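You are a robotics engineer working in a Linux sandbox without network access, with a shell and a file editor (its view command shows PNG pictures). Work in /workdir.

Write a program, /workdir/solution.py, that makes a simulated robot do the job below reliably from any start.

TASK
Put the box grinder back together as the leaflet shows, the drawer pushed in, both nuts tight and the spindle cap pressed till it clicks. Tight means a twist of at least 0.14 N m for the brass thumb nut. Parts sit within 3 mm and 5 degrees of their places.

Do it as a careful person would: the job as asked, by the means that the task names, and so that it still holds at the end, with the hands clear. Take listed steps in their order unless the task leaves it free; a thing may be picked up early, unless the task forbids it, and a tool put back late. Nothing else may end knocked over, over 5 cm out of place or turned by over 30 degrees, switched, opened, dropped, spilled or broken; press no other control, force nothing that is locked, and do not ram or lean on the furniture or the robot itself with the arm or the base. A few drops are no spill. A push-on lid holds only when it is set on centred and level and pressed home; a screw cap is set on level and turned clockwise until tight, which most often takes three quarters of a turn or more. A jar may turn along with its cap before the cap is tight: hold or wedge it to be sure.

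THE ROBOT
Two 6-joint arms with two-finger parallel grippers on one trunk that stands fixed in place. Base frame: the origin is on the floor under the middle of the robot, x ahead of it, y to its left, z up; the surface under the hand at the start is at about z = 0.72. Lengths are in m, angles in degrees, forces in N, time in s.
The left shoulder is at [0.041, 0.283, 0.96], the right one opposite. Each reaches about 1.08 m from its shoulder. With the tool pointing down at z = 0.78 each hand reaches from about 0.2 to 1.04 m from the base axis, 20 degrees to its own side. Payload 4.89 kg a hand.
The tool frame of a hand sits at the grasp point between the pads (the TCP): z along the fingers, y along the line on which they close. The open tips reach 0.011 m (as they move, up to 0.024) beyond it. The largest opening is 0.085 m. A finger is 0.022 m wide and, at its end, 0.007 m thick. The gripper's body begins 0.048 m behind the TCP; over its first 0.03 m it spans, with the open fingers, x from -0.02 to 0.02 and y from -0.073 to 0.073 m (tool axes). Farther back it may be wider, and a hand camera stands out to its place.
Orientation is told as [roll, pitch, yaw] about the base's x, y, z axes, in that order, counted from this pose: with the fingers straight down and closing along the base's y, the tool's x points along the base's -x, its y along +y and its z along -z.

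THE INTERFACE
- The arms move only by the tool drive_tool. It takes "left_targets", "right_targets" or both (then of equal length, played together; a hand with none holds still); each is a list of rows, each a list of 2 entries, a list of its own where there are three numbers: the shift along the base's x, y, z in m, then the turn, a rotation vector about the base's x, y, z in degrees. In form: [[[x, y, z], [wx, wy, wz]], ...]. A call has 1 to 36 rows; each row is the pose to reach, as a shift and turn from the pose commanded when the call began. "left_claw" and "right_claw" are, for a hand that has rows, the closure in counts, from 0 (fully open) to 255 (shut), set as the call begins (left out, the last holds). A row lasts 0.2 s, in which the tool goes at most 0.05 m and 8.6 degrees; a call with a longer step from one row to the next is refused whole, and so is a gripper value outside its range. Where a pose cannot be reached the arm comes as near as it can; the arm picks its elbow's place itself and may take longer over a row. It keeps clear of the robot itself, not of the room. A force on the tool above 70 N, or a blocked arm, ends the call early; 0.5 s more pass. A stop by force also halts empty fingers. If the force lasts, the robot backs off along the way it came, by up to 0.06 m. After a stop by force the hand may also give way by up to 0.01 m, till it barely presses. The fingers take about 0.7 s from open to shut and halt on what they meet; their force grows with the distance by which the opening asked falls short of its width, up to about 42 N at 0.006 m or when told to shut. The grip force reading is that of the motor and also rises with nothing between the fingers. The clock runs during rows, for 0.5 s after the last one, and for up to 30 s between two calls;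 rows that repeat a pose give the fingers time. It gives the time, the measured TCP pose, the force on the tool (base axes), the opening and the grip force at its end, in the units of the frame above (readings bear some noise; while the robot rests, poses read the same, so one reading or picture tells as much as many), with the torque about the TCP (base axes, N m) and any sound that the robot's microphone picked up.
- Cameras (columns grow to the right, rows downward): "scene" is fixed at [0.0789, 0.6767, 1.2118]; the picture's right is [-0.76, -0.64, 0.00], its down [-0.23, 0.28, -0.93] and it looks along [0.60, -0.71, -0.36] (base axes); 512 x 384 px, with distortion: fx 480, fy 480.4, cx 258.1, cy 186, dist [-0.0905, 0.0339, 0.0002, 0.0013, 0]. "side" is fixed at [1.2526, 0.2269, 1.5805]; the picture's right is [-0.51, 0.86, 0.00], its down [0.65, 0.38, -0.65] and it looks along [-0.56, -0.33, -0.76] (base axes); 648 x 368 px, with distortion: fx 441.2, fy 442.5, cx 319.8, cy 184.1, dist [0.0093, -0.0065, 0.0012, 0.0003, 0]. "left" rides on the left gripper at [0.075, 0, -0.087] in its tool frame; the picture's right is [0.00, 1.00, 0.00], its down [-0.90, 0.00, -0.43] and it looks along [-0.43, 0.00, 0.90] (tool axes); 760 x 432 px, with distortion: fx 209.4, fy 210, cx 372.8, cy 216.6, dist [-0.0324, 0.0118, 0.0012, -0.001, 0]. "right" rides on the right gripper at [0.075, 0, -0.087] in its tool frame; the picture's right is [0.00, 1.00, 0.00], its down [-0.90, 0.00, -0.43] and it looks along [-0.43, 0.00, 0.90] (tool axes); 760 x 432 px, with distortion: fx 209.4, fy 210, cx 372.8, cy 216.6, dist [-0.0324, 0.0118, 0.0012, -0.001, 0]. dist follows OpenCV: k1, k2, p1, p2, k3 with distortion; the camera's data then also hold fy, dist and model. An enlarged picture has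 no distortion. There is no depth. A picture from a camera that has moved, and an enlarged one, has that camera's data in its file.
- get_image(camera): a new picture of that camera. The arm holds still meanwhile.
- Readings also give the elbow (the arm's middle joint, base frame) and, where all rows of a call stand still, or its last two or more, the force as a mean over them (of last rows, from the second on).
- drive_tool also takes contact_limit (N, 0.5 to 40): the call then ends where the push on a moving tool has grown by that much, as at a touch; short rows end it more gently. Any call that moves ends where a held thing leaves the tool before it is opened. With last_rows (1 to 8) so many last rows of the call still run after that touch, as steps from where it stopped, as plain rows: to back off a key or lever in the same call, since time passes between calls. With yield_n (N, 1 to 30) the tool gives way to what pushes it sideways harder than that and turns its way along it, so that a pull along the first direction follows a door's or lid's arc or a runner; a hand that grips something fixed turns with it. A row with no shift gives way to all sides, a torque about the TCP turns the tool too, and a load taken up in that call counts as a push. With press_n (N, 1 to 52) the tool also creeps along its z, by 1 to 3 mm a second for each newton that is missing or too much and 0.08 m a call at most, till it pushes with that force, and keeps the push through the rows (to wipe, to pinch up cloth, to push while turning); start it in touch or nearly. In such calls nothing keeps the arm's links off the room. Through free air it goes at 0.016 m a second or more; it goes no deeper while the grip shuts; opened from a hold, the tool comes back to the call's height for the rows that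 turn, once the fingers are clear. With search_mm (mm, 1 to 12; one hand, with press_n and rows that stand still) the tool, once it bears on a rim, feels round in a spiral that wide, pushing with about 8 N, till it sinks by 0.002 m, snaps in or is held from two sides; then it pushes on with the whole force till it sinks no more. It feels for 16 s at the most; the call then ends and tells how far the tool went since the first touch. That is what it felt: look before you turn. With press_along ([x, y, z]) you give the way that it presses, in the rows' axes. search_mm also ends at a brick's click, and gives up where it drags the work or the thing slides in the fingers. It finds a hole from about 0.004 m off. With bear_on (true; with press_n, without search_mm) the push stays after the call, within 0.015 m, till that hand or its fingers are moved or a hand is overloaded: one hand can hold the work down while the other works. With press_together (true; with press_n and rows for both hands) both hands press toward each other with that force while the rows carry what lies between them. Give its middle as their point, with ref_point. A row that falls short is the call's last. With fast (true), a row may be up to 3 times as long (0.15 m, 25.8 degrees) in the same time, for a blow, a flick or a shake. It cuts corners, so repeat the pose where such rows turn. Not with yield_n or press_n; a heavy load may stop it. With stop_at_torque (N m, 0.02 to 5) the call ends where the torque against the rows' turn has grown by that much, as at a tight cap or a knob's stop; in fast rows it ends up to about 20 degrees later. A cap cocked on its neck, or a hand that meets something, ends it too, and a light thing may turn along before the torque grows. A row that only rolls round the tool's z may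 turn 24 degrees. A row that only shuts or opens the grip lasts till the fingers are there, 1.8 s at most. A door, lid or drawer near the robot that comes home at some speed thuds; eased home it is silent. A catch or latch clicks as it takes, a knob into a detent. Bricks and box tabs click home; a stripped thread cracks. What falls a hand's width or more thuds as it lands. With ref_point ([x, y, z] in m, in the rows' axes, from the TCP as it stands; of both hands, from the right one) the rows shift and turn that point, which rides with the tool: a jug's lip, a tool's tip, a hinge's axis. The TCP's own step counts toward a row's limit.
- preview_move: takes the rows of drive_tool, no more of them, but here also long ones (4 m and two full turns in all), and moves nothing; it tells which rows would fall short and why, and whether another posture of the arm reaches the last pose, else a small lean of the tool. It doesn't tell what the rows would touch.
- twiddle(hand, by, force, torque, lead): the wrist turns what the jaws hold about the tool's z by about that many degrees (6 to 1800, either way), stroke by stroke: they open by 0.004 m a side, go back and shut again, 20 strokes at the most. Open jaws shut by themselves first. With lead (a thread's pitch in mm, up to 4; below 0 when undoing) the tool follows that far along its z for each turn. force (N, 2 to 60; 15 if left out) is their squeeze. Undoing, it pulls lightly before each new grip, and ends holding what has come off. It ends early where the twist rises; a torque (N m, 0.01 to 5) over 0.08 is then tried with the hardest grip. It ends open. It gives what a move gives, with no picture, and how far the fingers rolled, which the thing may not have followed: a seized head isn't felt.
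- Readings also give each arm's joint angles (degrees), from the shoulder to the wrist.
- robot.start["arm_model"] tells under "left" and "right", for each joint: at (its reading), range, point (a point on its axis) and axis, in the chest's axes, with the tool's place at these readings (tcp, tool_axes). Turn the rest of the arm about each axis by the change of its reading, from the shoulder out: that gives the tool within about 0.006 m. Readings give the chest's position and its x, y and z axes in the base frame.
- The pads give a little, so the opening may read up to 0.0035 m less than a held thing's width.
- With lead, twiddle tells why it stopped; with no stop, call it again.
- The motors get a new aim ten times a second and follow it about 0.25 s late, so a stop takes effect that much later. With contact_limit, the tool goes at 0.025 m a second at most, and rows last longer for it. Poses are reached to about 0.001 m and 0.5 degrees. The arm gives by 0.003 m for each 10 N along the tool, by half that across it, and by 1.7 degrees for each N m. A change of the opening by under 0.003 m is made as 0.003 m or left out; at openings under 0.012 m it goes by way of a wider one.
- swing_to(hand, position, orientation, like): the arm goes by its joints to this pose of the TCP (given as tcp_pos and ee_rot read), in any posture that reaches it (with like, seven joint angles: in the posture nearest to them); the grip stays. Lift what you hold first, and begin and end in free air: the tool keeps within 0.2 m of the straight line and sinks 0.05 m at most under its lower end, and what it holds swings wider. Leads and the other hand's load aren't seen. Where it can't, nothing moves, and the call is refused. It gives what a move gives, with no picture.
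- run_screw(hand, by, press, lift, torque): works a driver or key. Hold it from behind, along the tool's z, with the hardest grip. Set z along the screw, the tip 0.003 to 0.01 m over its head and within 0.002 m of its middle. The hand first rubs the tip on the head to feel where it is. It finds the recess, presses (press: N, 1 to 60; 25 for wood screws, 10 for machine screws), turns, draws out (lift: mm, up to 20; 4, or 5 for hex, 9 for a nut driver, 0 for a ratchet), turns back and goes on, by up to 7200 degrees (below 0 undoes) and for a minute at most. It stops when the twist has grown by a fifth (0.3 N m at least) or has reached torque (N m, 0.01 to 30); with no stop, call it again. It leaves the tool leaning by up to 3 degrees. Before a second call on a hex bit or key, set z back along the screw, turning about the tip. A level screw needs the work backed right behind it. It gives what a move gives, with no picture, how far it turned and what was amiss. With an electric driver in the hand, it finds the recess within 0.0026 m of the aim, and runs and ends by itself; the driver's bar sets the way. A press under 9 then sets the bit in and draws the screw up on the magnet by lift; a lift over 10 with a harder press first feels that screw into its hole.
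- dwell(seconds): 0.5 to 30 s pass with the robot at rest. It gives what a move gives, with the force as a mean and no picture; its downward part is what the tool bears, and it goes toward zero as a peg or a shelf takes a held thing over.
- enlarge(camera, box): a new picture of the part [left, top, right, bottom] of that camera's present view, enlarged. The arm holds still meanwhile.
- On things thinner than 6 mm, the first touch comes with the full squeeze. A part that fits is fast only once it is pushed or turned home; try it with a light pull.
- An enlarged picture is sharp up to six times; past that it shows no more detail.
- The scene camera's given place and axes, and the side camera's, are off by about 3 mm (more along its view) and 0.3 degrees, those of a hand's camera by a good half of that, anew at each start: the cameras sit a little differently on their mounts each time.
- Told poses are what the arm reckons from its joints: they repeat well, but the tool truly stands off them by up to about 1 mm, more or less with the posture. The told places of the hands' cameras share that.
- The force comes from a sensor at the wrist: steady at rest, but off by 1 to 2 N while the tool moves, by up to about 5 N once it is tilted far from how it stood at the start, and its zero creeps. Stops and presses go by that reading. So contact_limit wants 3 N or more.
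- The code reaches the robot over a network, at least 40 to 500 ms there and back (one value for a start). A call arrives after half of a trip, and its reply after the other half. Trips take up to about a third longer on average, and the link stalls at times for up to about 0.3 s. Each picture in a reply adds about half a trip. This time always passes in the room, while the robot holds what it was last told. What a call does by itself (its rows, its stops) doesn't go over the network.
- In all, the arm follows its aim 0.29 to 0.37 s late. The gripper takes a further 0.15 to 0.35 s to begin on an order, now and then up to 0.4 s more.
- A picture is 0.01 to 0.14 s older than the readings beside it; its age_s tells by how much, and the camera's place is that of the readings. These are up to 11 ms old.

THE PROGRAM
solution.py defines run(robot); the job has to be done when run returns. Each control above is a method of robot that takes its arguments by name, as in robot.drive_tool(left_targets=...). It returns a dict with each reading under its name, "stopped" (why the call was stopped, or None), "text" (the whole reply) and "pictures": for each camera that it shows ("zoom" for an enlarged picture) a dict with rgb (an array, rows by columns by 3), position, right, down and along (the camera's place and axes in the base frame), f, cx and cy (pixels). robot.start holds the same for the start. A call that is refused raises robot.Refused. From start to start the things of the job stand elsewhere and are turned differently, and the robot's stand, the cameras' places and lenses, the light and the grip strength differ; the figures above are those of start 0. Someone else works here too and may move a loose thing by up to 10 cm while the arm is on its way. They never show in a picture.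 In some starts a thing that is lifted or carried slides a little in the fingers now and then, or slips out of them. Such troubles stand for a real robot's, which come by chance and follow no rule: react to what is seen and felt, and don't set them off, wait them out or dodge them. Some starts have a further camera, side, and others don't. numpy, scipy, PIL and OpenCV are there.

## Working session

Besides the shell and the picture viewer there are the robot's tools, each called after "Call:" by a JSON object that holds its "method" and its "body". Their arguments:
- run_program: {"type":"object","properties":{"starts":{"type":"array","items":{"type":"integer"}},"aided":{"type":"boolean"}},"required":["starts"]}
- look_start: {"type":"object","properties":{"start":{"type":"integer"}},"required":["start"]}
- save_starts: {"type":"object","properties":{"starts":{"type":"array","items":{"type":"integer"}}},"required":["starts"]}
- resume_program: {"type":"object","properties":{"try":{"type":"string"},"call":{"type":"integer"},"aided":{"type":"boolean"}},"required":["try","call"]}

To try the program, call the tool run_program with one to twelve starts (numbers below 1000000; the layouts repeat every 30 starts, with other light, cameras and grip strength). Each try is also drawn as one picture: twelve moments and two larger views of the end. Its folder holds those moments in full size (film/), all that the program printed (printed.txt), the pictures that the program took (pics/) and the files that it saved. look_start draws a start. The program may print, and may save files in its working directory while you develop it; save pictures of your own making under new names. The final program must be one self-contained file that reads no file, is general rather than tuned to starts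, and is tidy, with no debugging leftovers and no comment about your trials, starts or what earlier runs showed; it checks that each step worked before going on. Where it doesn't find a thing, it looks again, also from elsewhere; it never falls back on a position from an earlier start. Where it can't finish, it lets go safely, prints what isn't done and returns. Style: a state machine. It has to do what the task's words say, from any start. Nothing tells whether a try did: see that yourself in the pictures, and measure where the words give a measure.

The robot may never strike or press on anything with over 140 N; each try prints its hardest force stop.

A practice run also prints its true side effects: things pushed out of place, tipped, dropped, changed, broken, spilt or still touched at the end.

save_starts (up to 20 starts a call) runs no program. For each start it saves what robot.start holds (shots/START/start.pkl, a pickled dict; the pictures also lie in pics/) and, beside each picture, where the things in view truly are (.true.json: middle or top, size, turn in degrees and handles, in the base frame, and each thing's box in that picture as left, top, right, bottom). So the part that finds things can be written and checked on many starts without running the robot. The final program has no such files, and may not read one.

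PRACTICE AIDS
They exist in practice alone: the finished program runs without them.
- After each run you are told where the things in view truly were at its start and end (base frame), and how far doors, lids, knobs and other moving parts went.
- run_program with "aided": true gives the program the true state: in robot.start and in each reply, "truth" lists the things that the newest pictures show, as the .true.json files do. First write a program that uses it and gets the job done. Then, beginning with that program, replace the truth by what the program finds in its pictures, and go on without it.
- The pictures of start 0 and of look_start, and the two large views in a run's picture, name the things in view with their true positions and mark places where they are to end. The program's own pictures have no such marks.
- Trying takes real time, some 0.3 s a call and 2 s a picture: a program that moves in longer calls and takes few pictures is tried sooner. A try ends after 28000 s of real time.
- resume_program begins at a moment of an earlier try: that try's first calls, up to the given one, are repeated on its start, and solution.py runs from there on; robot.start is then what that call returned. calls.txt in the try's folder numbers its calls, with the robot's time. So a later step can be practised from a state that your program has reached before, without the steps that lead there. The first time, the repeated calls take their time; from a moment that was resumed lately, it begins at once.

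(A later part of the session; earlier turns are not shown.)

```bash
cd /workdir && cat src/a_geom.py src/b_models.py
```

```text
"""Put the box grinder together as its leaflet shows: drawer, burr ring, spindle, hopper, two nuts, crank and cap.

The hand cameras find each part by matching a model of its shape and colours to their pictures. A planner picks a grip
with which the part can be put in; a part that lies badly is first set down in a better attitude, and a box that stands
badly is first shifted. The part is measured again between the fingers, put in by touch, fastened, and looked at in its
place. The class Job, at the end of this file, is the state machine that leads through these steps.
"""

import collections
import contextlib
import enum
import functools
import itertools
import operator
import re

import cv2
import numpy as np
from scipy.spatial import cKDTree
from scipy.spatial.transform import Rotation

MM = 1e-3
X, Y, Z = np.eye(3)
first = operator.itemgetter(0)


# ---------------------------------------------------------------- poses (4 x 4 matrices)

def unit(v):
    v = np.asarray(v, float)
    return v / np.maximum(np.linalg.norm(v, axis=-1, keepdims=True), 1e-12)


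def turn(vector):
    """Rotation matrix of a rotation vector in degrees."""
    return cv2.Rodrigues(np.radians(np.asarray(vector, float)))[0]


def turn_of(R):
    """Rotation vector, in degrees, of a rotation matrix."""
    return np.degrees(Rotation.from_matrix(R[:3, :3]).as_rotvec())


def turn_between(a, b):
    """The shortest rotation that takes direction a to direction b."""
    axis = np.cross(a, b)
    if np.linalg.norm(axis) < 1e-9:
        return np.eye(3) if a @ b > 0 else turn(180 * unit(np.cross(a, [.6, .7, .1])))
    return turn(unit(axis) * angle(a, b))


def turn_size(A, B):
    """The angle between two poses."""
    return float(np.degrees(np.arccos(np.clip(((A[:3, :3] * B[:3, :3]).sum() - 1) / 2, -1, 1))))


def angle(a, b):
    return float(np.degrees(np.arctan2(np.linalg.norm(np.cross(a, b)), np.dot(a, b))))


def heading(v):
    return float(np.degrees(np.arctan2(v[1], v[0])))


def wrap(a, period=360):
    return (a + period / 2) % period - period / 2


def pose(p=(0, 0, 0), R=None):
    T = np.eye(4)
    T[:3, 3] = p
    if R is not None:
        T[:3, :3] = R
    return T


def inv(T):
    return pose(-T[:3, :3].T @ T[:3, 3], T[:3, :3].T)


def apply(T, points):
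    return np.asarray(points, float) @ T[:3, :3].T + T[:3, 3]


def shifted(T, shift):
    return pose(T[:3, 3] + shift, T[:3, :3])


def turned(T, R, pivot):
    return pose(pivot + R @ (T[:3, 3] - pivot), R @ T[:3, :3])


def mean_pose(poses):
    mean = np.mean(poses, axis=0)
    u, _, vt = np.linalg.svd(mean[:3, :3])
    return pose(mean[:3, 3], u @ vt)


def camera_pose(data):
    return mean_pose([pose(data['position'], np.stack([data['right'], data['down'], data['along']], axis=1))])


# ---------------------------------------------------------------- solid shapes

class Shape:
    """A rigid body of blocks and turned pieces. It is described in mm and answers in m."""

    def __init__(self, spacing=2.0):
        self.spacing = spacing
        self.blocks, self.block_stuff = [], []      # corners lo, hi
        self.bands, self.band_stuff = [], []        # cone surfaces: origin, axis, r0, h0, r1, h1, gap
        self.turned = []                            # origin, axis, profile
        self.lines = []                             # points, tangents, outward directions

    def _steps(self, length):
        n = max(2, int(round(length / self.spacing)))
        return (np.arange(n) + .5) / n

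    def line(self, a, b, out=(0, 0, 1)):
        a, b = np.array(a, float), np.array(b, float)
        s = self._steps(np.linalg.norm(b - a))[:, None]
        self.lines.append(np.hstack([(a + s * (b - a)) * MM, 0 * s + unit(b - a), 0 * s + unit(out)]))
        return self

    def circle(self, at, r, axis=Z, out=(0, 1), gap=0):
        e1, e2 = self._across(axis)
        a = 2 * np.pi * self._steps(max(2 * np.pi * r, 10 * self.spacing))[:, None]
        a = a[np.abs(np.cos(a[:, 0])) <= np.cos(np.radians(gap))]
        radial = np.cos(a) * e1 + np.sin(a) * e2
        self.lines.append(np.hstack([(np.array(at) + r * radial) * MM, np.cross(axis, radial),
                                     unit(out[0] * radial + out[1] * axis)]))
        return self

    def rectangle(self, x0, x1, y0, y1, z, up=1):
        corners = [(x0, y0, z), (x1, y0, z), (x1, y1, z), (x0, y1, z)]
        for i in range(4):
            self.line(corners[i - 1], corners[i], (0, 0, up))
        return self

    def block(self, stuff, x0, x1, y0, y1, z0, z1, edges=True):
        ends = np.sort([[x0, y0, z0], [x1, y1, z1]], axis=0).astype(float)
        self.blocks.append(ends * MM)
        self.block_stuff.append(stuff)
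        if edges:
            for k, (i, j) in itertools.product(range(3), itertools.product((0, 1), repeat=2)):
                a, out = ends[0].copy(), np.zeros(3)
                for axis, side in (((k + 1) % 3, i), ((k + 2) % 3, j)):
                    out[axis] = 2 * side - 1
                    a[axis] = ends[side, axis]
                b = a.copy()
                b[k] = ends[1, k]
                self.line(a, b, out)
        return self

    def lathe(self, stuff, profile, at=(0, 0, 0), axis=Z, gap=0, smooth=()):
        """Turn a profile of (radius, height), running out along the bottom and back in along the top.
        gap cuts two opposite sectors out; smooth lists the corners that show no edge."""
        profile, at = np.array(profile, float), np.array(at, float)
        self.turned.append((at * MM, axis, profile * MM))
        step = np.roll(profile, -1, 0) - profile
        normal = unit(step[:, ::-1] * [1, -1])
        for i, (r, h) in enumerate(profile):
            r1, h1 = profile[(i + 1) % len(profile)]
            if r > 0 or r1 > 0:
                self.bands.append([*(at * MM), *axis, r * MM, h * MM, r1 * MM, h1 * MM, np.cos(np.radians(gap))])
                self.band_stuff.append(stuff)
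            if r > 0 and i not in smooth:
                self.circle(at + h * axis, r, axis, normal[i] + normal[i - 1], gap)
            for a in (gap, -gap, 180 + gap, 180 - gap) if gap else ():
                radial = turn(a * axis) @ self._across(axis)[0]
                self.line(at + r * radial + h * axis, at + r1 * radial + h1 * axis,
                          normal[i, 0] * radial + normal[i, 1] * axis)
        return self

    def rod(self, stuff, r, h0, h1, at=(0, 0, 0), axis=Z):
        return self.lathe(stuff, [(0, h0), (r, h0), (r, h1), (0, h1)], at, axis)

    @staticmethod
    def _across(axis):
        e1 = X if abs(axis[0]) < .9 else Y
        return e1, np.cross(axis, e1)

    def done(self):
        self.blocks = np.array(self.blocks).reshape(-1, 2, 3)
        self.bands = np.array(self.bands).reshape(-1, 11)
        self.lines = np.vstack(self.lines) if self.lines else np.zeros((0, 9))
        self.stuff = np.array(self.block_stuff + self.band_stuff)
        hull = [np.array(list(itertools.product(*b.T))) for b in self.blocks]
        a = np.radians(np.arange(0, 360, 15))[:, None]
        for at, axis, profile in self.turned:
            e1, e2 = self._across(axis)
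            hull += [at + h * axis + r * (np.cos(a) * e1 + np.sin(a) * e2) for r, h in profile if r > 0]
        self.hull = np.vstack(hull)
        self.middle = (self.hull.min(0) + self.hull.max(0)) / 2
        self.radius = np.linalg.norm(self.hull - self.middle, axis=1).max()
        return self

    def skin(self):
        """Points all over the surface, a few mm apart."""
        step = max(2 * MM, self.radius / 16)
        lo, hi = self.hull.min(0), self.hull.max(0)
        grid = np.stack(np.meshgrid(*[np.linspace(a, b, int((b - a) / step) + 2) for a, b in zip(lo, hi)]), -1).reshape(-1, 3)
        grid = grid[np.abs(self.distance(grid)) < step / 2]
        d = self.distance(grid)
        slope = unit(np.stack([self.distance(grid + 1e-5 * e) - d for e in (X, Y, Z)], axis=1))
        return np.vstack([grid - d[:, None] * slope, self.lines[::2, :3], self.hull[::3]])

    def cast(self, start, way):
        """For rays (start, unit way): the distance to each surface of the shape, inf where it is missed."""
        start, way = start[:, None], way[:, None]
        found = []
        with np.errstate(all='ignore'):
            if len(self.blocks):
                a, b = (self.blocks[:, 0] - start) / way, (self.blocks[:, 1] - start) / way
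                near, far = np.minimum(a, b).max(2), np.maximum(a, b).min(2)
                found.append(np.where((far > near) & (far > 0), np.maximum(near, 0), np.inf))
            if len(self.bands):
                axis, (r0, h0, r1, h1, gap) = self.bands[:, 3:6], self.bands[:, 6:].T
                o = start - self.bands[:, :3]
                oh, wh = (o * axis).sum(2), (way * axis).sum(2)
                oo, ow, ww = (o * o).sum(2) - oh * oh, (o * way).sum(2) - oh * wh, 1 - wh * wh
                flat = np.abs(h1 - h0) < 1e-7
                slope = (r1 - r0) / np.where(flat, 1, h1 - h0)
                ro, rw = r0 + slope * (oh - h0), slope * wh
                a, b = ww - rw * rw, ow - ro * rw
                root = np.sqrt(b * b - a * (oo - ro * ro))
                best = np.full(oh.shape, np.inf)
                for sign in (-1, 1):
                    t = np.where(flat, (h0 - oh) / wh, (sign * root - b) / a)
                    r = np.sqrt(np.abs(oo + 2 * ow * t + ww * t * t))
                    s = np.where(flat, (r - r0) / (r1 - r0), (oh + wh * t - h0) / (h1 - h0))
                    hit = (t > 0) & (s >= 0) & (s <= 1) & ((gap == 1) | (np.abs(o[..., 0] + way[..., 0] * t) <= gap * r))
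                    best = np.where(hit, np.minimum(best, t), best)
                found.append(best)
        return np.hstack(found)

    def hides(self, points, eye):
        """Which of these points lie behind the shape as seen from the eye."""
        way = eye - points
        length = np.linalg.norm(way, axis=1)
        way /= length[:, None]
        near = np.linalg.norm(np.cross(self.middle - points, way), axis=1) < self.radius
        hidden = np.zeros(len(points), bool)
        if near.any():
            hidden[near] = self.cast(points[near], way[near]).min(1) < length[near]
        return hidden

    def face(self, eye, n=16):
        """Points spread evenly over what an eye sees of the shape, and what each is made of."""
        ahead = unit(self.middle - eye)
        e1 = unit(np.cross(ahead, [.53, .31, .79]))
        a, b = (np.mgrid[:n, :n].reshape(2, -1, 1) * 2 + 1 - n) / n * self.radius
        way = unit(self.middle + a * e1 + b * np.cross(ahead, e1) - eye)
        depth = self.cast(eye + 0 * way, way)
        hit = np.isfinite(depth.min(1))
        return eye + way[hit] * depth[hit].min(1, keepdims=True), self.stuff[depth[hit].argmin(1)]

    def bulk(self):
        """How many points face() gives, on average."""
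        return np.mean([len(self.face(self.middle + unit(way) * .3, 32)[0]) for way in (Z, X + Z, Y + Z)]) / 4

    def outline(self, eye):
        """The lines along which the round surfaces turn away from the eye."""
        found = []
        for band in self.bands:
            at, axis, (r0, h0, r1, h1, gap) = band[:3], band[3:6], band[6:]
            length = np.hypot(r1 - r0, h1 - h0)
            if h1 - h0 < 1e-7 or length < .6 * self.spacing * MM:
                continue
            nr, nh = (h1 - h0) / length, (r0 - r1) / length
            height = (eye - at) @ axis
            e1 = eye - at - height * axis
            off = np.linalg.norm(e1)
            reach = nr * r0 + nh * (h0 - height)
            if abs(reach) >= nr * off:
                continue
            e1, c = e1 / off, reach / (nr * off)
            e2 = np.array([axis[1] * e1[2] - axis[2] * e1[1], axis[2] * e1[0] - axis[0] * e1[2],
                           axis[0] * e1[1] - axis[1] * e1[0]])
            s = self._steps(length / MM)[:, None]
            for sign in (-1, 1):
                radial = c * e1 + sign * np.sqrt(1 - c * c) * e2
                if gap == 1 or abs(radial[0]) <= gap:
                    step = (r1 - r0) * radial + (h1 - h0) * axis
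                    found.append(np.hstack([at + r0 * radial + h0 * axis + s * step, 0 * s + step / length,
                                            0 * s + nr * radial + nh * axis]))
        return found

    def edges(self, eye, most=None):
        """Points and tangents of the edges that an eye (in the shape's frame) sees."""
        lines = np.vstack([self.lines] + self.outline(eye))
        if most and len(lines) > most:
            lines = lines[np.linspace(0, len(lines) - 1, most).astype(int)]
        way = unit(eye - lines[:, :3])
        seen = ~self.hides(lines[:, :3] + .15 * MM * lines[:, 6:] + .5 * MM * way, eye)
        seen &= np.abs((way * lines[:, 3:6]).sum(1)) < .97
        return lines[seen, :3], lines[seen, 3:6]

    def distance(self, points):
        """Signed distance of points to the shape."""
        best = np.full(len(points), np.inf)
        for lo, hi in self.blocks:
            d = np.maximum(lo - points, points - hi)
            best = np.minimum(best, np.linalg.norm(np.maximum(d, 0), axis=1) + np.minimum(d.max(1), 0))
        for at, axis, profile in self.turned:
            h = (points - at) @ axis
            q = np.stack([np.linalg.norm(points - at - h[:, None] * axis, axis=1), h], 1)[:, None] - profile
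            step = np.roll(profile, -1, 0) - profile
            s = np.clip((q * step).sum(2) / (step * step).sum(1), 0, 1)
            gap = np.linalg.norm(q - s[..., None] * step, axis=2)
            gap[:, (profile[:, 0] == 0) & (step[:, 0] == 0)] = np.inf
            with np.errstate(all='ignore'):
                along = q[..., 1] / step[:, 1]
                crossings = ((q[..., 1] >= 0) != (q[..., 1] >= step[:, 1])) & (along * step[:, 0] > q[..., 0])
            best = np.minimum(best, gap.min(1) * np.where(crossings.sum(1) % 2, -1, 1))
        return best


# ---------------------------------------------------------------- the parts of the grinder

WALNUT, PINE, BLACK, STEEL, WHITE, GREEN, BRASS, GREY, BLUE = range(9)

# mean and spread of each material's log(red / green), log(green / blue) and log(green), against the work board's
COLOURS = np.array([[.36, .24, -.15, .05, .06, .35], [.18, .30, .18, .05, .07, .40], [.01, -.01, -.70, .06, .06, .25],
                    [.03, .04, .15, .06, .07, .45], [.01, .03, .65, .05, .06, .25], [-.58, .06, -.3, .22, .09, .50],
                    [.27, .85, -.05, .10, .24, .70], [.00, .00, -.03, .05, .06, .25], [-.28, -.15, -.1, .09, .07, .40]],
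                   np.float32)

BOX_FLOOR, BOX_TOP, BOSS_TOP, STUD_TOP = 9.8, 67.0, 76.9, 93.0      # heights above the box's foot, mm
HOPPER_RIM = 114.7                                                  # likewise, with the hopper in its place
BOX_SIDE = 61.7                                                     # from the box's axis, mm
KNOB_END, CAP_HEIGHT = 57.8, 16.2                                   # from the drawer's and the cap's origin, mm
STUD = 48.0                                                         # the studs stand at +-(STUD, STUD)


def box_shape():
    plan = (-BOX_SIDE, BOX_SIDE) * 2
    s = Shape(3).block(WALNUT, *plan, 0, BOX_FLOOR).block(WALNUT, *plan, 57, BOX_TOP)
    s.block(WALNUT, -36.3, 36.3, 36, 51.7, BOX_FLOOR, 57, edges=False).line((-51.7, 51.7, BOX_FLOOR), (51.7, 51.7, BOX_FLOOR))
    s.spacing = 2
    for k in (-1, 1):
        s.block(WALNUT, 36.3 * k, 51.7 * k, -51.7, 51.7, BOX_FLOOR, 57, edges=False)
        corners = [(51.7 * k, 51.7), (51.7 * k, -51.7), (36.3 * k, -51.7), (36.3 * k, 0)]
        for a, b in itertools.pairwise(corners):
            s.line((*a, BOX_FLOOR), (*b, BOX_FLOOR))
            s.line((*a, BOX_FLOOR), (*a, 57), (k * np.sign(abs(a[0]) - 44), np.sign(a[1]), 0))
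        s.rod(BLACK, 7.9, BOX_TOP, BOSS_TOP, (k * STUD, k * STUD, 0))
        s.lathe(STEEL, [(0, BOSS_TOP), (3, BOSS_TOP), (3, STUD_TOP - 1), (0, STUD_TOP)], (k * STUD, k * STUD, 0), smooth=(2,))
        s.rectangle(-8.8, 8.8, 6.2 * k, 11.8 * k, BOX_TOP)
    s.circle((0, 0, BOX_TOP), 3.15)
    return s.lathe(BLACK, [(20.55, BOX_TOP), (27.85, BOX_TOP), (27.85, BOSS_TOP), (20.55, BOSS_TOP)], gap=15.3).done()


def drawer_shape():
    s = Shape(2.5).block(PINE, -41.7, 41.7, -38.7, -31, 0, 44.2)
    for x0, x1, y0, y1, z1 in ((-35, 35, -31, 55, 4), (-35, -30.5, -31, 55, 39), (30.5, 35, -31, 55, 39),
                               (-35, 35, 50.2, 55, 39), (-35, 35, -31, -26, 39)):
        s.block(PINE, x0, x1, y0, y1, 0, z1, edges=False)
    s.rectangle(-35, 35, -31, 54.9, 39).rectangle(-30.5, 30.5, -26, 50.2, 39)
    s.rectangle(-30.3, 30.3, -25.8, 50, 4.2).rectangle(-35.1, 35.1, -31, 55.1, .3)
    for k in (-1, 1):
        s.line((35 * k, 55, 0), (35 * k, 55, 39), (k, 1, 0))
    s.spacing = 1.5
    return s.lathe(WALNUT, [(0, 38.7), (4, 38.7), (4, 46.4), (7.9, 46.4), (7.9, 56), (6, 57.8), (0, 57.8)], (0, 0, 23.5), -Y).done()


def ring_shape():
    s = Shape(2).lathe(WHITE, [(12.9, 0), (20, 0), (20, 19.6), (12.9, 19.6)])
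    s.spacing = 1
    return s.block(WHITE, 19.3, 26, -4.65, 4.65, 0, 8.9).block(WHITE, -19.3, -26, -4.65, 4.65, 0, 8.9).done()


def spindle_shape():
    s = Shape(1.5).rod(STEEL, 2.5, 0, 9).lathe(WHITE, [(0, 9), (12.1, 9), (12.1, 11.7), (6.5, 28), (0, 28)], smooth=(2,))
    s.lathe(STEEL, [(0, 28), (6.5, 28), (6.5, 49.8), (3.9, 49.8), (3.9, 62), (0, 62)])
    return s.block(STEEL, -2.82, 2.82, -2.82, 2.82, 62, 77).rod(STEEL, 2.35, 77, 86.5).done()


def hopper_shape():
    s = Shape(2.5).lathe(GREEN, [(20.3, 0), (24.2, 0), (24.2, 9), (37.5, 37.4), (34.35, 37.4), (20.3, 9)])
    for k in (-1, 1):
        s.block(GREEN, 22.7 * k, 78.4 * k, -8.9, 8.9, 0, 3.1).block(GREEN, 7 * k, 33.5 * k, -5, 5, 32, 37.4)
    s.spacing = 1.5
    s.circle((68, 0, 3.1), 3.45).circle((-68, 0, 3.1), 3.45)
    return s.lathe(BRASS, [(4.25, 32), (8.5, 32), (8.5, 43), (4.25, 43)]).done()


def nut_shape():
    return Shape(1.2).lathe(BRASS, [(3.3, 0), (6.8, 0), (6.8, 4), (11, 4.5), (11, 13.5), (10.5, 14), (3.8, 14), (3.3, 13.5)]).done()


def crank_shape():
    s = Shape(1.5).block(STEEL, -8.9, 8.9, -8.9, 8.9, 0, 13.6).block(STEEL, 8.9, 79.9, -5.9, 5.9, 0, 2.7)
    s.rectangle(-3, 3, -3, 3, 13.6).rectangle(-3, 3, -3, 3, 0, up=-1)
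    return s.lathe(PINE, [(0, 5.7), (11, 5.7), (11, 27.8), (8, 30.8), (0, 30.8)], (72, 0, 0)).done()


def cap_shape():
    profile = [(2.6, 0), (9, 0), (9, 9.4), (8.4, 12.5), (4.5, 15.4), (0, 16.2), (0, 9), (2.4, 9)]
    return Shape(1.2).lathe(BLACK, profile, smooth=(4, 7)).done()


def doorway_shape():
    """Just those edges of the box that show where its opening is."""
    s = Shape(1.5).block(WALNUT, -36, 36, -50, 0, 0, 1, edges=False)
    for x in (-36.2, 36.2):
        s.line((x, -51.8, BOX_FLOOR + 3), (x, -51.8, 50), -Y).line((x, -48, BOX_FLOOR + .1), (x, -20, BOX_FLOOR + .1))
    return s.done()


def square_shape():
    """The top of the spindle, with its square."""
    s = Shape(.5).block(STEEL, -2.82, 2.82, -2.82, 2.82, 62, 77.3)
    return s.lathe(STEEL, [(0, 77), (2.35, 77), (2.35, 86.1), (1.55, 86.9), (0, 86.9)]).done()


def stand_shape():
    return Shape(1.5).lathe(PINE, [(2.9, 0), (16, 0), (16, 10), (2.9, 10)]).done()


def board_shape():
    return Shape(6).block(GREY, -150, 150, -310, 310, -9, 0, edges=False).rectangle(-146.5, 146.5, -306.5, 306.5, 0).done()


def leaflet_shape():
    s = Shape(4).block(WHITE, 0, 70, -210, 210, 0, 297, edges=False).block(WHITE, 0, 170, -210, 210, 0, 160, edges=False)
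    for a, b in itertools.pairwise([(0, -210, 297), (0, -210, 0), (0, 210, 0), (0, 210, 297)]):
        s.line(a, b, -X)
    return s.done()


SHAPES = dict(doorway=doorway_shape(), square=square_shape(), stand=stand_shape(), board=board_shape(), leaflet=leaflet_shape(),
              box=box_shape(), drawer=drawer_shape(), ring=ring_shape(), spindle=spindle_shape(),
              hopper=hopper_shape(), nut=nut_shape(), crank=crank_shape(), cap=cap_shape())

# the ways in which a part can lie: its direction that points up, and after how many degrees of turning it looks the same
RESTS = dict(box=[(Z, 180)], drawer=[(Z, 360)], hopper=[(Z, 180)], stand=[(Z, 0)],
             ring=[(Z, 180), (-Z, 180), (Y, 360), (1.2 * Y + X, 360), (1.2 * Y - X, 360)],
             spindle=[(Z, 0), (X - .13 * Z, 360)],
             nut=[(Z, 0), (-Z, 0), (X, 360), (X + Z, 360)],
             crank=[(Z, 360), (Y, 360), (-Y, 360), (.23 * X - Z, 360)],
             cap=[(Z, 0), (-Z, 0), (X, 360)])


# ---------------------------------------------------------------- the gripper, in the tool frame

OPEN = .0852
DOWN = np.diag([-1., 1., -1.])


def tip_reach(width):
    """How far the finger tips reach beyond the TCP at this opening."""
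    return np.sqrt(.0575 ** 2 - (width / 2 - .0057) ** 2) - .033


@functools.lru_cache(None)
def gripper_shape(width_mm, with_camera=True):
    h, t = width_mm / 2, tip_reach(width_mm * MM) / MM
    s = Shape()
    for k in (-1, 1):
        for x, y0, y1, z0, z1 in ((11, h, h + 7.3, t - 37.5, t), (7.5, h + 7.3, h + 13.5, t - 37.5, t - 7.5),
                                  (14, h, h + 15, t - 56, t - 37.5), (14, h + 15, h + 31, t - 58, t - 43),
                                  (14, h + 10, 44 + .69 * h, t - 72, t - 58), (14, 30, 63 + .24 * h, -95, t - 72),
                                  (20, 5, h + 14, -80, t - 56)):
            s.block(BLACK, -x, x, y0 * k, y1 * k, z0, z1, edges=False)
    s.block(BLACK, -20, 20, -38, 38, -100, -48, edges=False).block(BLACK, -30, 30, -38, 38, -100, -80, edges=False)
    if with_camera:
        s.block(BLACK, -38, 38, -38, 38, -205, -100, edges=False).block(BLACK, -56, -30, -20, 20, -140, -84, edges=False)
        s.block(BLACK, 38, 100, -18, 18, -126, -84, edges=False)
    return s.done()


def pads_shape(width):
    """The edges of the finger pads that the hand's own camera sees."""
    h, t = width / 2 / MM, tip_reach(width) / MM
    s = Shape(1.5)
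    for k in (-1, 1):
        s.block(BLACK, -10, 10, (h + 1) * k, (h + 6) * k, t - 36, t - 4, edges=False)
        for a, b in (((11, 6.77, -36), (11, 6.77, -6)), ((11, 1.66, -36), (11, 1.66, -6)), ((11, 2.1, -37.05), (11, 6.3, -37.05)),
                     ((11, 2.2, -2.87), (11, 6.3, -2.87)), ((-11, .15, -36), (-11, .15, -7)), ((-5, .15, .53), (5, .15, .53)),
                     ((-11, .2, -36.95), (-11, 1.6, -36.95))):
            s.line(*((np.array([a, b]) + [-.35, h, t]) * [1, k, 1]), X)
    return s.done()
```

```bash
cd /workdir && cat src/c_vision.py src/d_arm.py
```

```text
# ---------------------------------------------------------------- pictures

class View:
    """A picture, with the place of its camera and the solids that may stand in its way."""

    def __init__(self, data, camera, solids, tint):
        self.rgb, self.f, self.centre = data['rgb'], data['f'], np.array([data['cx'], data['cy']])
        self.camera, self.solids, self.tint = camera, solids, tint
        self.size = np.array(self.rgb.shape[1::-1])

    def log(self):
        return cv2.GaussianBlur(np.log(self.rgb.astype(np.float32) + 12), (0, 0), .8)

    @property
    def eye(self):
        return self.camera[:3, 3]

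    def project(self, points):
        q = (points - self.eye) @ self.camera[:3, :3]
        return q[..., :2] / np.maximum(q[..., 2:], 1e-3) * self.f + self.centre

    def on_plane(self, uv, height):
        way = np.concatenate([(uv - self.centre) / self.f, np.ones_like(uv[..., :1])], -1) @ self.camera[:3, :3].T
        return self.eye + way * (height - self.eye[2]) / np.minimum(way[..., 2:], -1e-3)

    def pixel(self, point):
        """The size of a pixel at a point."""
        return abs((point - self.eye) @ self.camera[:3, 2]) / self.f

    def within(self, uv, margin=3):
        return ((uv > margin) & (uv < self.size - 1 - margin)).all(-1)

    def sees(self, points, others=()):
        seen = self.within(self.project(points))
        for shape, T in (*self.solids, *others):
            seen[seen] = ~shape.hides(apply(inv(T), points[seen]), apply(inv(T), self.eye))
        return seen

    def edge_points(self, shape, T, others=(), most=500):
        """The points of a shape's edges that show here, their pixels, and the edges' normals in the picture."""
        points, tangents = shape.edges(apply(inv(T), self.eye), most)
        points, tangents = apply(T, points), tangents @ T[:3, :3].T
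        seen = self.sees(points, others)
        points, tangents = points[seen], tangents[seen]
        uv = self.project(points)
        return points, uv, unit(self.project(points + 1e-4 * tangents) - uv)[:, ::-1] * [1, -1]

    def find_edges(self, uv, normals, reach):
        """How far along its normal the likeliest edge lies from each pixel, and how clear it is (0 to 1)."""
        steps = np.arange(-reach - 1.5, reach + 1.6, .5)
        across = uv[:, None] + steps[:, None] * normals[:, None]
        profile = sum(sample(self.log, across + k * normals[:, None, ::-1] * [1, -1]) for k in (-2, 0, 2)) / 3
        slope = np.linalg.norm(profile[:, 2:] - profile[:, :-2], axis=2)
        peak = (slope[:, 1:-1] >= slope[:, 2:]) & (slope[:, 1:-1] > slope[:, :-2])
        merit = peak * np.minimum(slope[:, 1:-1], .25) * np.exp(-2 * (steps[2:-2] / reach) ** 2)
        i, j = np.arange(len(uv)), merit.argmax(1)
        a, b, c = slope[i, j], slope[i, j + 1], slope[i, j + 2]
        offset = steps[j + 2] + .25 * (a - c) / np.minimum(a - 2 * b + c, -1e-6)
        return np.clip(offset, -reach, reach), np.clip((b - .02) / .08, 0, 1) * peak[i, j]

    def uncovered(self, others):
        """1 where the picture shows neither the gripper nor these solids."""
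        mask = np.ones(self.size[::-1], np.float32)
        pieces = [(np.array(list(itertools.product(*block.T))), T) for shape, T in self.solids for block in shape.blocks]
        for corners, T in pieces + [(shape.hull, T) for shape, T in others]:
            corners = apply(T, corners)
            corners = corners[(corners - self.eye) @ self.camera[:3, 2] > .005]
            if len(corners):
                cv2.fillConvexPoly(mask, cv2.convexHull(self.project(corners).astype(np.int32)), 0)
        return cv2.erode(mask, np.ones((7, 7)))

    def likeness(self, logs):
        """How much each of these pixel values looks like each material (0 to 1)."""
        colour = (chroma(logs) - self.tint)[..., None, :]
        return np.exp(-.5 * (((colour - COLOURS[:, :3]) / COLOURS[:, 3:]) ** 2).sum(-1))

    def looks_pale(self, logs):
        return (self.likeness(logs)[..., WHITE] > .15) | (logs[..., 2] > self.tint[2] - self.tint[1] + .4)


def chroma(logs):
    return np.stack([logs[..., 0] - logs[..., 1], logs[..., 1] - logs[..., 2], logs[..., 1]], -1)


def tint_of(views):
    """The colour that the work board has in these pictures, judged by the wooden table."""
    colour = np.vstack([chroma(view.log[::5, ::5]).reshape(-1, 3) for view in views])
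    wood = np.array([.24, .38, 0])
    for spread in (.15, .08, .05):
        wood = np.median(colour[np.linalg.norm(colour[:, :2] - wood[:2], axis=1) < spread], 0)
    return (wood - [.19, .30, .28]).astype(np.float32)


def edge_maps(logs):
    """For eight directions of an edge's normal, how clearly such an edge shows at or next to each pixel."""
    gx, gy = (cv2.Sobel(logs, cv2.CV_32F, *d, scale=.25) for d in ((1, 0), (0, 1)))
    slopes = [np.linalg.norm(gx * np.cos(a) + gy * np.sin(a), axis=2) for a in np.arange(8, dtype=np.float32) * np.pi / 8]
    maps = [np.clip((slopes[k] - slopes[k - 4] - .02) / .15, 0, 1) * (slopes[k] > 2 * slopes[k - 4]) for k in range(8)]
    return np.stack([.5 * cv2.GaussianBlur(cv2.dilate(m, np.ones((3, 3))), (0, 0), 1) + .5 * cv2.blur(m, (2, 2)) for m in maps], -1)


def edge_bins(normals):
    return np.round(np.arctan2(normals[:, 1], normals[:, 0]) * 8 / np.pi).astype(int) % 8


def sample(image, uv):
    uv = uv.astype(np.float32)
    return cv2.remap(image, uv[..., 0], uv[..., 1], cv2.INTER_LINEAR, borderMode=cv2.BORDER_REPLICATE)


def fit(shape, T, views, doubt, reach, others=(), axes=np.eye(3), wobble=.3):
    """Move a shape till its edges lie on those in the pictures.
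    doubt: how far off T may be, along and about the axes (mm, degrees); reach: the same for its edges (mm);
    wobble: how far each camera may stand off its told place (mm)."""
    total = np.zeros(6 + 3 * len(views))
    firmness = np.array([*doubt] + [wobble] * 3 * len(views), float) ** -2
    for k in range(6):
        rows, gaps, clear, scales = [], [], [], []
        pivot = apply(T, shape.middle)
        for i, view in enumerate(views):
            shift = total[6 + 3 * i:9 + 3 * i] * MM
            points, uv, normals = view.edge_points(shape, shifted(T, shift), others)
            if len(points) < 6:
                continue
            pixels = max(3, min(40, reach * MM / view.pixel(pivot)) * .62 ** k)
            gap, weight = view.find_edges(uv, normals, pixels)
            slope = np.stack([((view.project(points + 1e-2 * MM * e) - uv) * normals).sum(1) / 1e-2 for e in (X, Y, Z)], 1)
            row = np.zeros((len(points), len(total)))
            row[:, :3] = slope @ axes
            row[:, 3:6] = np.radians(np.cross((points - pivot - shift) / MM, slope)) @ axes
            row[:, 6 + 3 * i:9 + 3 * i] = slope
            rows.append(row)
            gaps.append(gap)
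            clear.append(weight)
            scales.append(np.full(len(gap), pixels / 3.5))
        if not rows:
            break
        J, gap, clear, scale = np.vstack(rows), np.hstack(gaps), np.hstack(clear), np.hstack(scales)
        step = np.zeros(len(total))
        for _ in range(6):
            weight = clear / (1 + ((gap - J @ step) / scale) ** 2) / (6 * scale ** 2)
            step = np.linalg.solve(J.T @ (J * weight[:, None]) + np.diag(firmness), J.T @ (weight * gap) - firmness * total)
        total += step
        T = shifted(turned(T, turn(axes @ step[3:6]), pivot), axes @ step[:3] * MM)
    return T


def edge_support(shape, T, view, others=()):
    """For each point of a shape's edges that the picture should show, how clearly it does (0 to 1)."""
    _, uv, normals = view.edge_points(shape, T, others)
    if len(uv) < 6:
        return np.zeros(0)
    slack = max(1.2, np.clip(shape.radius / 60, .3 * MM, .8 * MM) / view.pixel(apply(T, shape.middle)))
    gap, clear = view.find_edges(uv, normals, 2.5 * slack)
    return np.sqrt(clear) * np.exp(-.5 * (gap / slack) ** 2)


def agreement(shape, T, views, others=()):
    """The share of a shape's edges that show in the pictures."""
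    support = np.hstack([[]] + [edge_support(shape, T, view, others) for view in views])
    return float(support.mean()) if len(support) > 25 else 0.0


def true_mount(view, tool, width):
    """Where a hand's camera sits in the tool frame, judged by the finger pads in its picture."""
    shape = pads_shape(width)
    points, _, normals = view.edge_points(shape, tool)
    shifts = np.mgrid[-12:13, -12:13, -12:13:2].reshape(3, -1).T * MM / 2
    u, v = np.clip(view.project(points + shifts[:, None]) + .5, 0, view.size - 1).astype(int).transpose(2, 0, 1)
    score = edge_maps(cv2.GaussianBlur(view.log, (0, 0), 1))[v, u, edge_bins(normals)].mean(1)
    seen = fit(shape, shifted(tool, shifts[score.argmax()]), [view], (2, 2, 2, .12, .12, .12), 1.2, wobble=.001)
    return inv(seen) @ view.camera


# ---------------------------------------------------------------- the arms

ROW_SHIFT, ROW_TURN, MOST_ROWS = .04, 8.0, 36


class Trouble(Exception):
    """A step did not work out."""


class Lost(Trouble):
    """Something can't be found, however long it is looked for."""


class Arm:
    """One arm with its gripper and its camera."""

    def __init__(self, robot, name):
        self.robot, self.name = robot, name
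        model = robot.start['arm_model'][name]
        point, axis = np.array(model['point']), np.array(model['axis'])
        self.side = axis[0, 2]
        self.base = robot.start['chest position'] + point[0]
        self.upper, self.fore = (np.linalg.norm(np.cross(point[i] - point[j], axis[1])) for i, j in ((3, 1), (4, 3)))
        self.offset = (point[5] - point[0]) @ axis[1]
        self.wrist = abs((point[6] - point[5]) @ axis[5])
        self.hand = abs((model['tcp'] - point[5]) @ axis[6])
        self.limits = np.array(model['range'])[[0, 1, 3, 4, 5, 6]]
        self.parking = pose((.42, -.4 * self.side, 1.05), DOWN)
        self.neighbour = self.bones(self.parking) * [1, -1, 1]      # the other arm, which is parked while this one works
        self.lens = robot.start['pictures'][name]
        self.read(robot.start)
        self.aim = self.pose                    # the pose last commanded, around which the tool comes to rest
        self.told_mounts = [inv(self.pose) @ camera_pose(self.lens)]
        self.mount = self.told_mounts[0]        # the camera in the tool frame
        self.tint = None                        # the colour of the work board in its pictures
        self.held = None                        # the thing between the fingers
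        self.heard_click = False

    def read(self, reply):
        R = Rotation.from_euler('xyz', reply[self.name + '_ee_rot'], degrees=True).as_matrix() @ DOWN
        self.pose = self.reading = pose(reply[self.name + '_tcp_pos'], R)
        self.width = reply[self.name + '_gripper_width']
        self.force = np.array(reply.get(self.name + '_mean force', reply[self.name + '_force']))
        self.reply = reply

    def call(self, control, **arguments):
        self.read(getattr(self.robot, control)(**arguments))
        self.aim = self.pose
        self.heard_click |= bool(re.search('heard:.*(click|snap)', self.reply['text']))
        if self.held and (self.width < .002 or 'left the tool' in self.reply['text']):
            thing, self.held = self.held, None
            thing.attach(None)
            raise Trouble(f'the {thing.name} has slipped out of the fingers')
        return self.reply

    # ------------------------------------------------------------ kinematics

    def posture(self, T):
        """Joint angles, and the places of elbow, wrist joints and flange, at a tool pose; None if out of reach."""
        t = T[:3, 2]
        inner = T[:3, 3] - self.hand * t
        v = inner - self.base
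        if np.hypot(*v[:2]) < .25:
            return None
        azimuth = np.arctan2(v[1], v[0]) - np.arcsin(self.offset / np.hypot(*v[:2]))
        e = np.array([np.cos(azimuth), np.sin(azimuth), 0])
        n = np.array([-e[1], e[0], 0])
        roll = unit([-t[2] * n[1], t[2] * n[0], t[0] * n[1] - t[1] * n[0]])
        outer = inner - self.wrist * roll
        out, up = (outer - self.base) @ e, outer[2] - self.base[2]
        bend = (out ** 2 + up ** 2 - self.upper ** 2 - self.fore ** 2) / (2 * self.upper * self.fore)
        if abs(bend) > np.cos(np.radians(16)) or abs(t @ n) > .9:
            return None
        elbow = np.arccos(bend)
        lift = np.arctan2(out, up) - np.arctan2(self.fore * np.sin(elbow), self.upper + self.fore * bend)
        pitch = np.arctan2(-roll[2], roll @ e)
        spin = np.arctan2(roll @ T[:3, 1], -roll @ T[:3, 0])
        q = np.degrees([self.side * azimuth, lift, elbow, lift + elbow - pitch,
                        np.pi / 2 - self.side * np.arcsin(t @ n), self.side * spin])
        if (q < self.limits[:, 0] + 4).any() or (q > self.limits[:, 1] - 4).any():
            return None
        joint = self.base + self.upper * (np.sin(lift) * e + np.cos(lift) * Z)
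        return q, np.array([joint, outer - self.offset * n, outer, inner, T[:3, 3] - .19 * t])

    def bones(self, T):
        """Points along the whole arm at a tool pose."""
        joints = np.vstack([self.base, self.posture(T)[1], T[:3, 3]])
        return np.linspace(joints[:-1], joints[1:], 8).reshape(-1, 3)

    def reaches(self, T):
        return self.posture(T) is not None

    def wrist_turn(self, T):
        """How far the wrist is turned at a tool pose; inf unless the arm reaches it with a little to spare."""
        posture = self.posture(shifted(T, .006 * unit(T[:3, 3] - self.base)))
        return abs(posture[0][5]) if posture and abs(posture[0][5]) < 168 else np.inf

    @functools.lru_cache(None)
    def range_at(self, height):
        """How far from the shoulder the tool gets at this height when it points down."""
        return max(d for d in np.arange(.4, 1.2, .005) if self.reaches(pose([self.base[0] + d, self.base[1], height], DOWN)))

    def bearing(self, point):
        """The heading from the shoulder to a point."""
        return heading(point - self.base)

    def line(self, start, goal, shift=ROW_SHIFT, pivot=np.zeros(3)):
        """Poses from start to goal, rolling the way that the wrist allows; None if they are out of reach.
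        The pivot, a point of the tool frame, goes in a straight line."""
        swing = turn_of(turn_between(start[:3, 2], goal[:3, 2]))
        roll = heading((turn(swing) @ start[:3, :3]).T @ goal[:3, 0])
        a, b = apply(start, pivot), apply(goal, pivot)
        for spin in (roll, roll - np.copysign(360, roll)):
            n = int(np.ceil(max(1, np.linalg.norm(b - a) / shift, np.hypot(spin, np.linalg.norm(swing)) / ROW_TURN)))
            path = []
            for s in np.arange(n + 1) / n:
                R = turn(s * swing) @ start[:3, :3] @ turn(s * spin * Z)
                path.append(pose(a + s * (b - a) - R @ pivot, R))
            postures = [self.posture(T) for T in path]
            if all(postures[1:]) and np.abs(np.diff([p[0][5] for p in postures if p])).max(initial=0) < 90:
                return path[1:]
        return None

    # ------------------------------------------------------------ motion

    def rows(self, path):
        return [[(T[:3, 3] - self.aim[:3, 3]).tolist(), turn_of(T[:3, :3] @ self.aim[:3, :3].T).tolist()] for T in path]

    def follow(self, path, opening=None, **options):
        """Drive through these poses; tells why the arm stopped early, or None."""
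        if opening is not None:
            options[self.name + '_claw'] = int(np.clip(round(254 * (1 - opening / OPEN)), 0, 255))
        while path:
            rows = list(itertools.takewhile(lambda row: np.linalg.norm(row[1]) < 170, self.rows(path[:MOST_ROWS])))
            if self.call('drive_tool', **{self.name + '_targets': rows}, **options)['stopped'] or 'press_n' in options:
                return self.reply['stopped']
            end, path = path[len(rows) - 1], path[len(rows):]
            if np.linalg.norm((end - self.pose)[:3, 3]) > .007 or turn_size(end, self.pose) > 4:
                return 'it does not get there'
            self.aim = mean_pose([end] * 3 + [self.pose]) if np.linalg.norm(rows[-1][0]) > .004 else end
        return None

    def move(self, goal, speed=.2, **options):
        """Go straight to a pose."""
        path = self.line(self.aim, goal, min(ROW_SHIFT, speed * .2), self.held.placing[:3, 3] if self.held else np.zeros(3))
        if path is None:
            raise Trouble(f'the {self.name} arm does not reach there')
        return self.follow(path + [goal], **options)

    def set_opening(self, width):
        self.follow([self.aim], opening=width)

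    def roll(self, T, end, opening, **options):
        """Set the opening, then roll round the z axis of a nearby pose, to this angle from it."""
        start = heading((inv(T) @ self.aim)[:3, 0])
        angles = np.linspace(start, end, int(abs(end - start) / 21) + 2)
        return self.follow([self.aim] + [T @ pose(R=turn(a * Z)) for a in angles], opening, **options)

    # ------------------------------------------------------------ the camera

    def picture(self, points, zoom=6.0):
        """An enlarged picture that shows all these points."""
        q = apply(inv(self.pose @ self.mount), points)
        q = q[:, :2] / np.maximum(q[:, 2:], .02)
        r2 = np.minimum((q * q).sum(1, keepdims=True), 3)
        uv = q * (1 + self.lens['dist'][0] * r2 + self.lens['dist'][1] * r2 * r2) * self.lens['f']
        uv += [self.lens['cx'], self.lens['cy']]
        size = np.array(self.lens['rgb'].shape[1::-1])
        lo, hi = np.clip(uv.min(0), 0, size), np.clip(uv.max(0), 0, size)
        half = size / 2 * min(1, max(1 / zoom, *((hi - lo) / size)))
        middle = np.clip((lo + hi) / 2, half, size - half)
        box = [int(round(v)) for v in (*(middle - half), *(middle + half))]
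        data = self.robot.enlarge(camera=self.name, box=box)['pictures']['zoom']
        self.told_mounts.append(inv(self.reading) @ camera_pose(data))
        self.pose = camera_pose(data) @ inv(mean_pose(self.told_mounts))
        return self.view(data, self.pose)

    def view(self, data, T):
        held = [(self.held.shape, T @ self.held.placing)] if self.held else []
        return View(data, T @ self.mount, [(gripper_shape(round(self.width / MM), False), T)] + held, self.tint)

    def picture_of(self, point, radius):
        across = (self.pose @ self.mount)[:3, :2].T * radius
        return self.picture(point + np.vstack([across, -across]))

    def calibrate(self):
        """Learn from a picture of the open fingers how the camera really sits."""
        tip, side = tip_reach(OPEN), OPEN / 2 + .012
        view = self.picture(apply(self.pose, [[.011, side, tip + .005], [.011, -side, tip - .055], [.011, side, tip - .055]]))
        view.solids = []
        self.mount = true_mount(view, self.pose, (self.width + OPEN) / 2)
```

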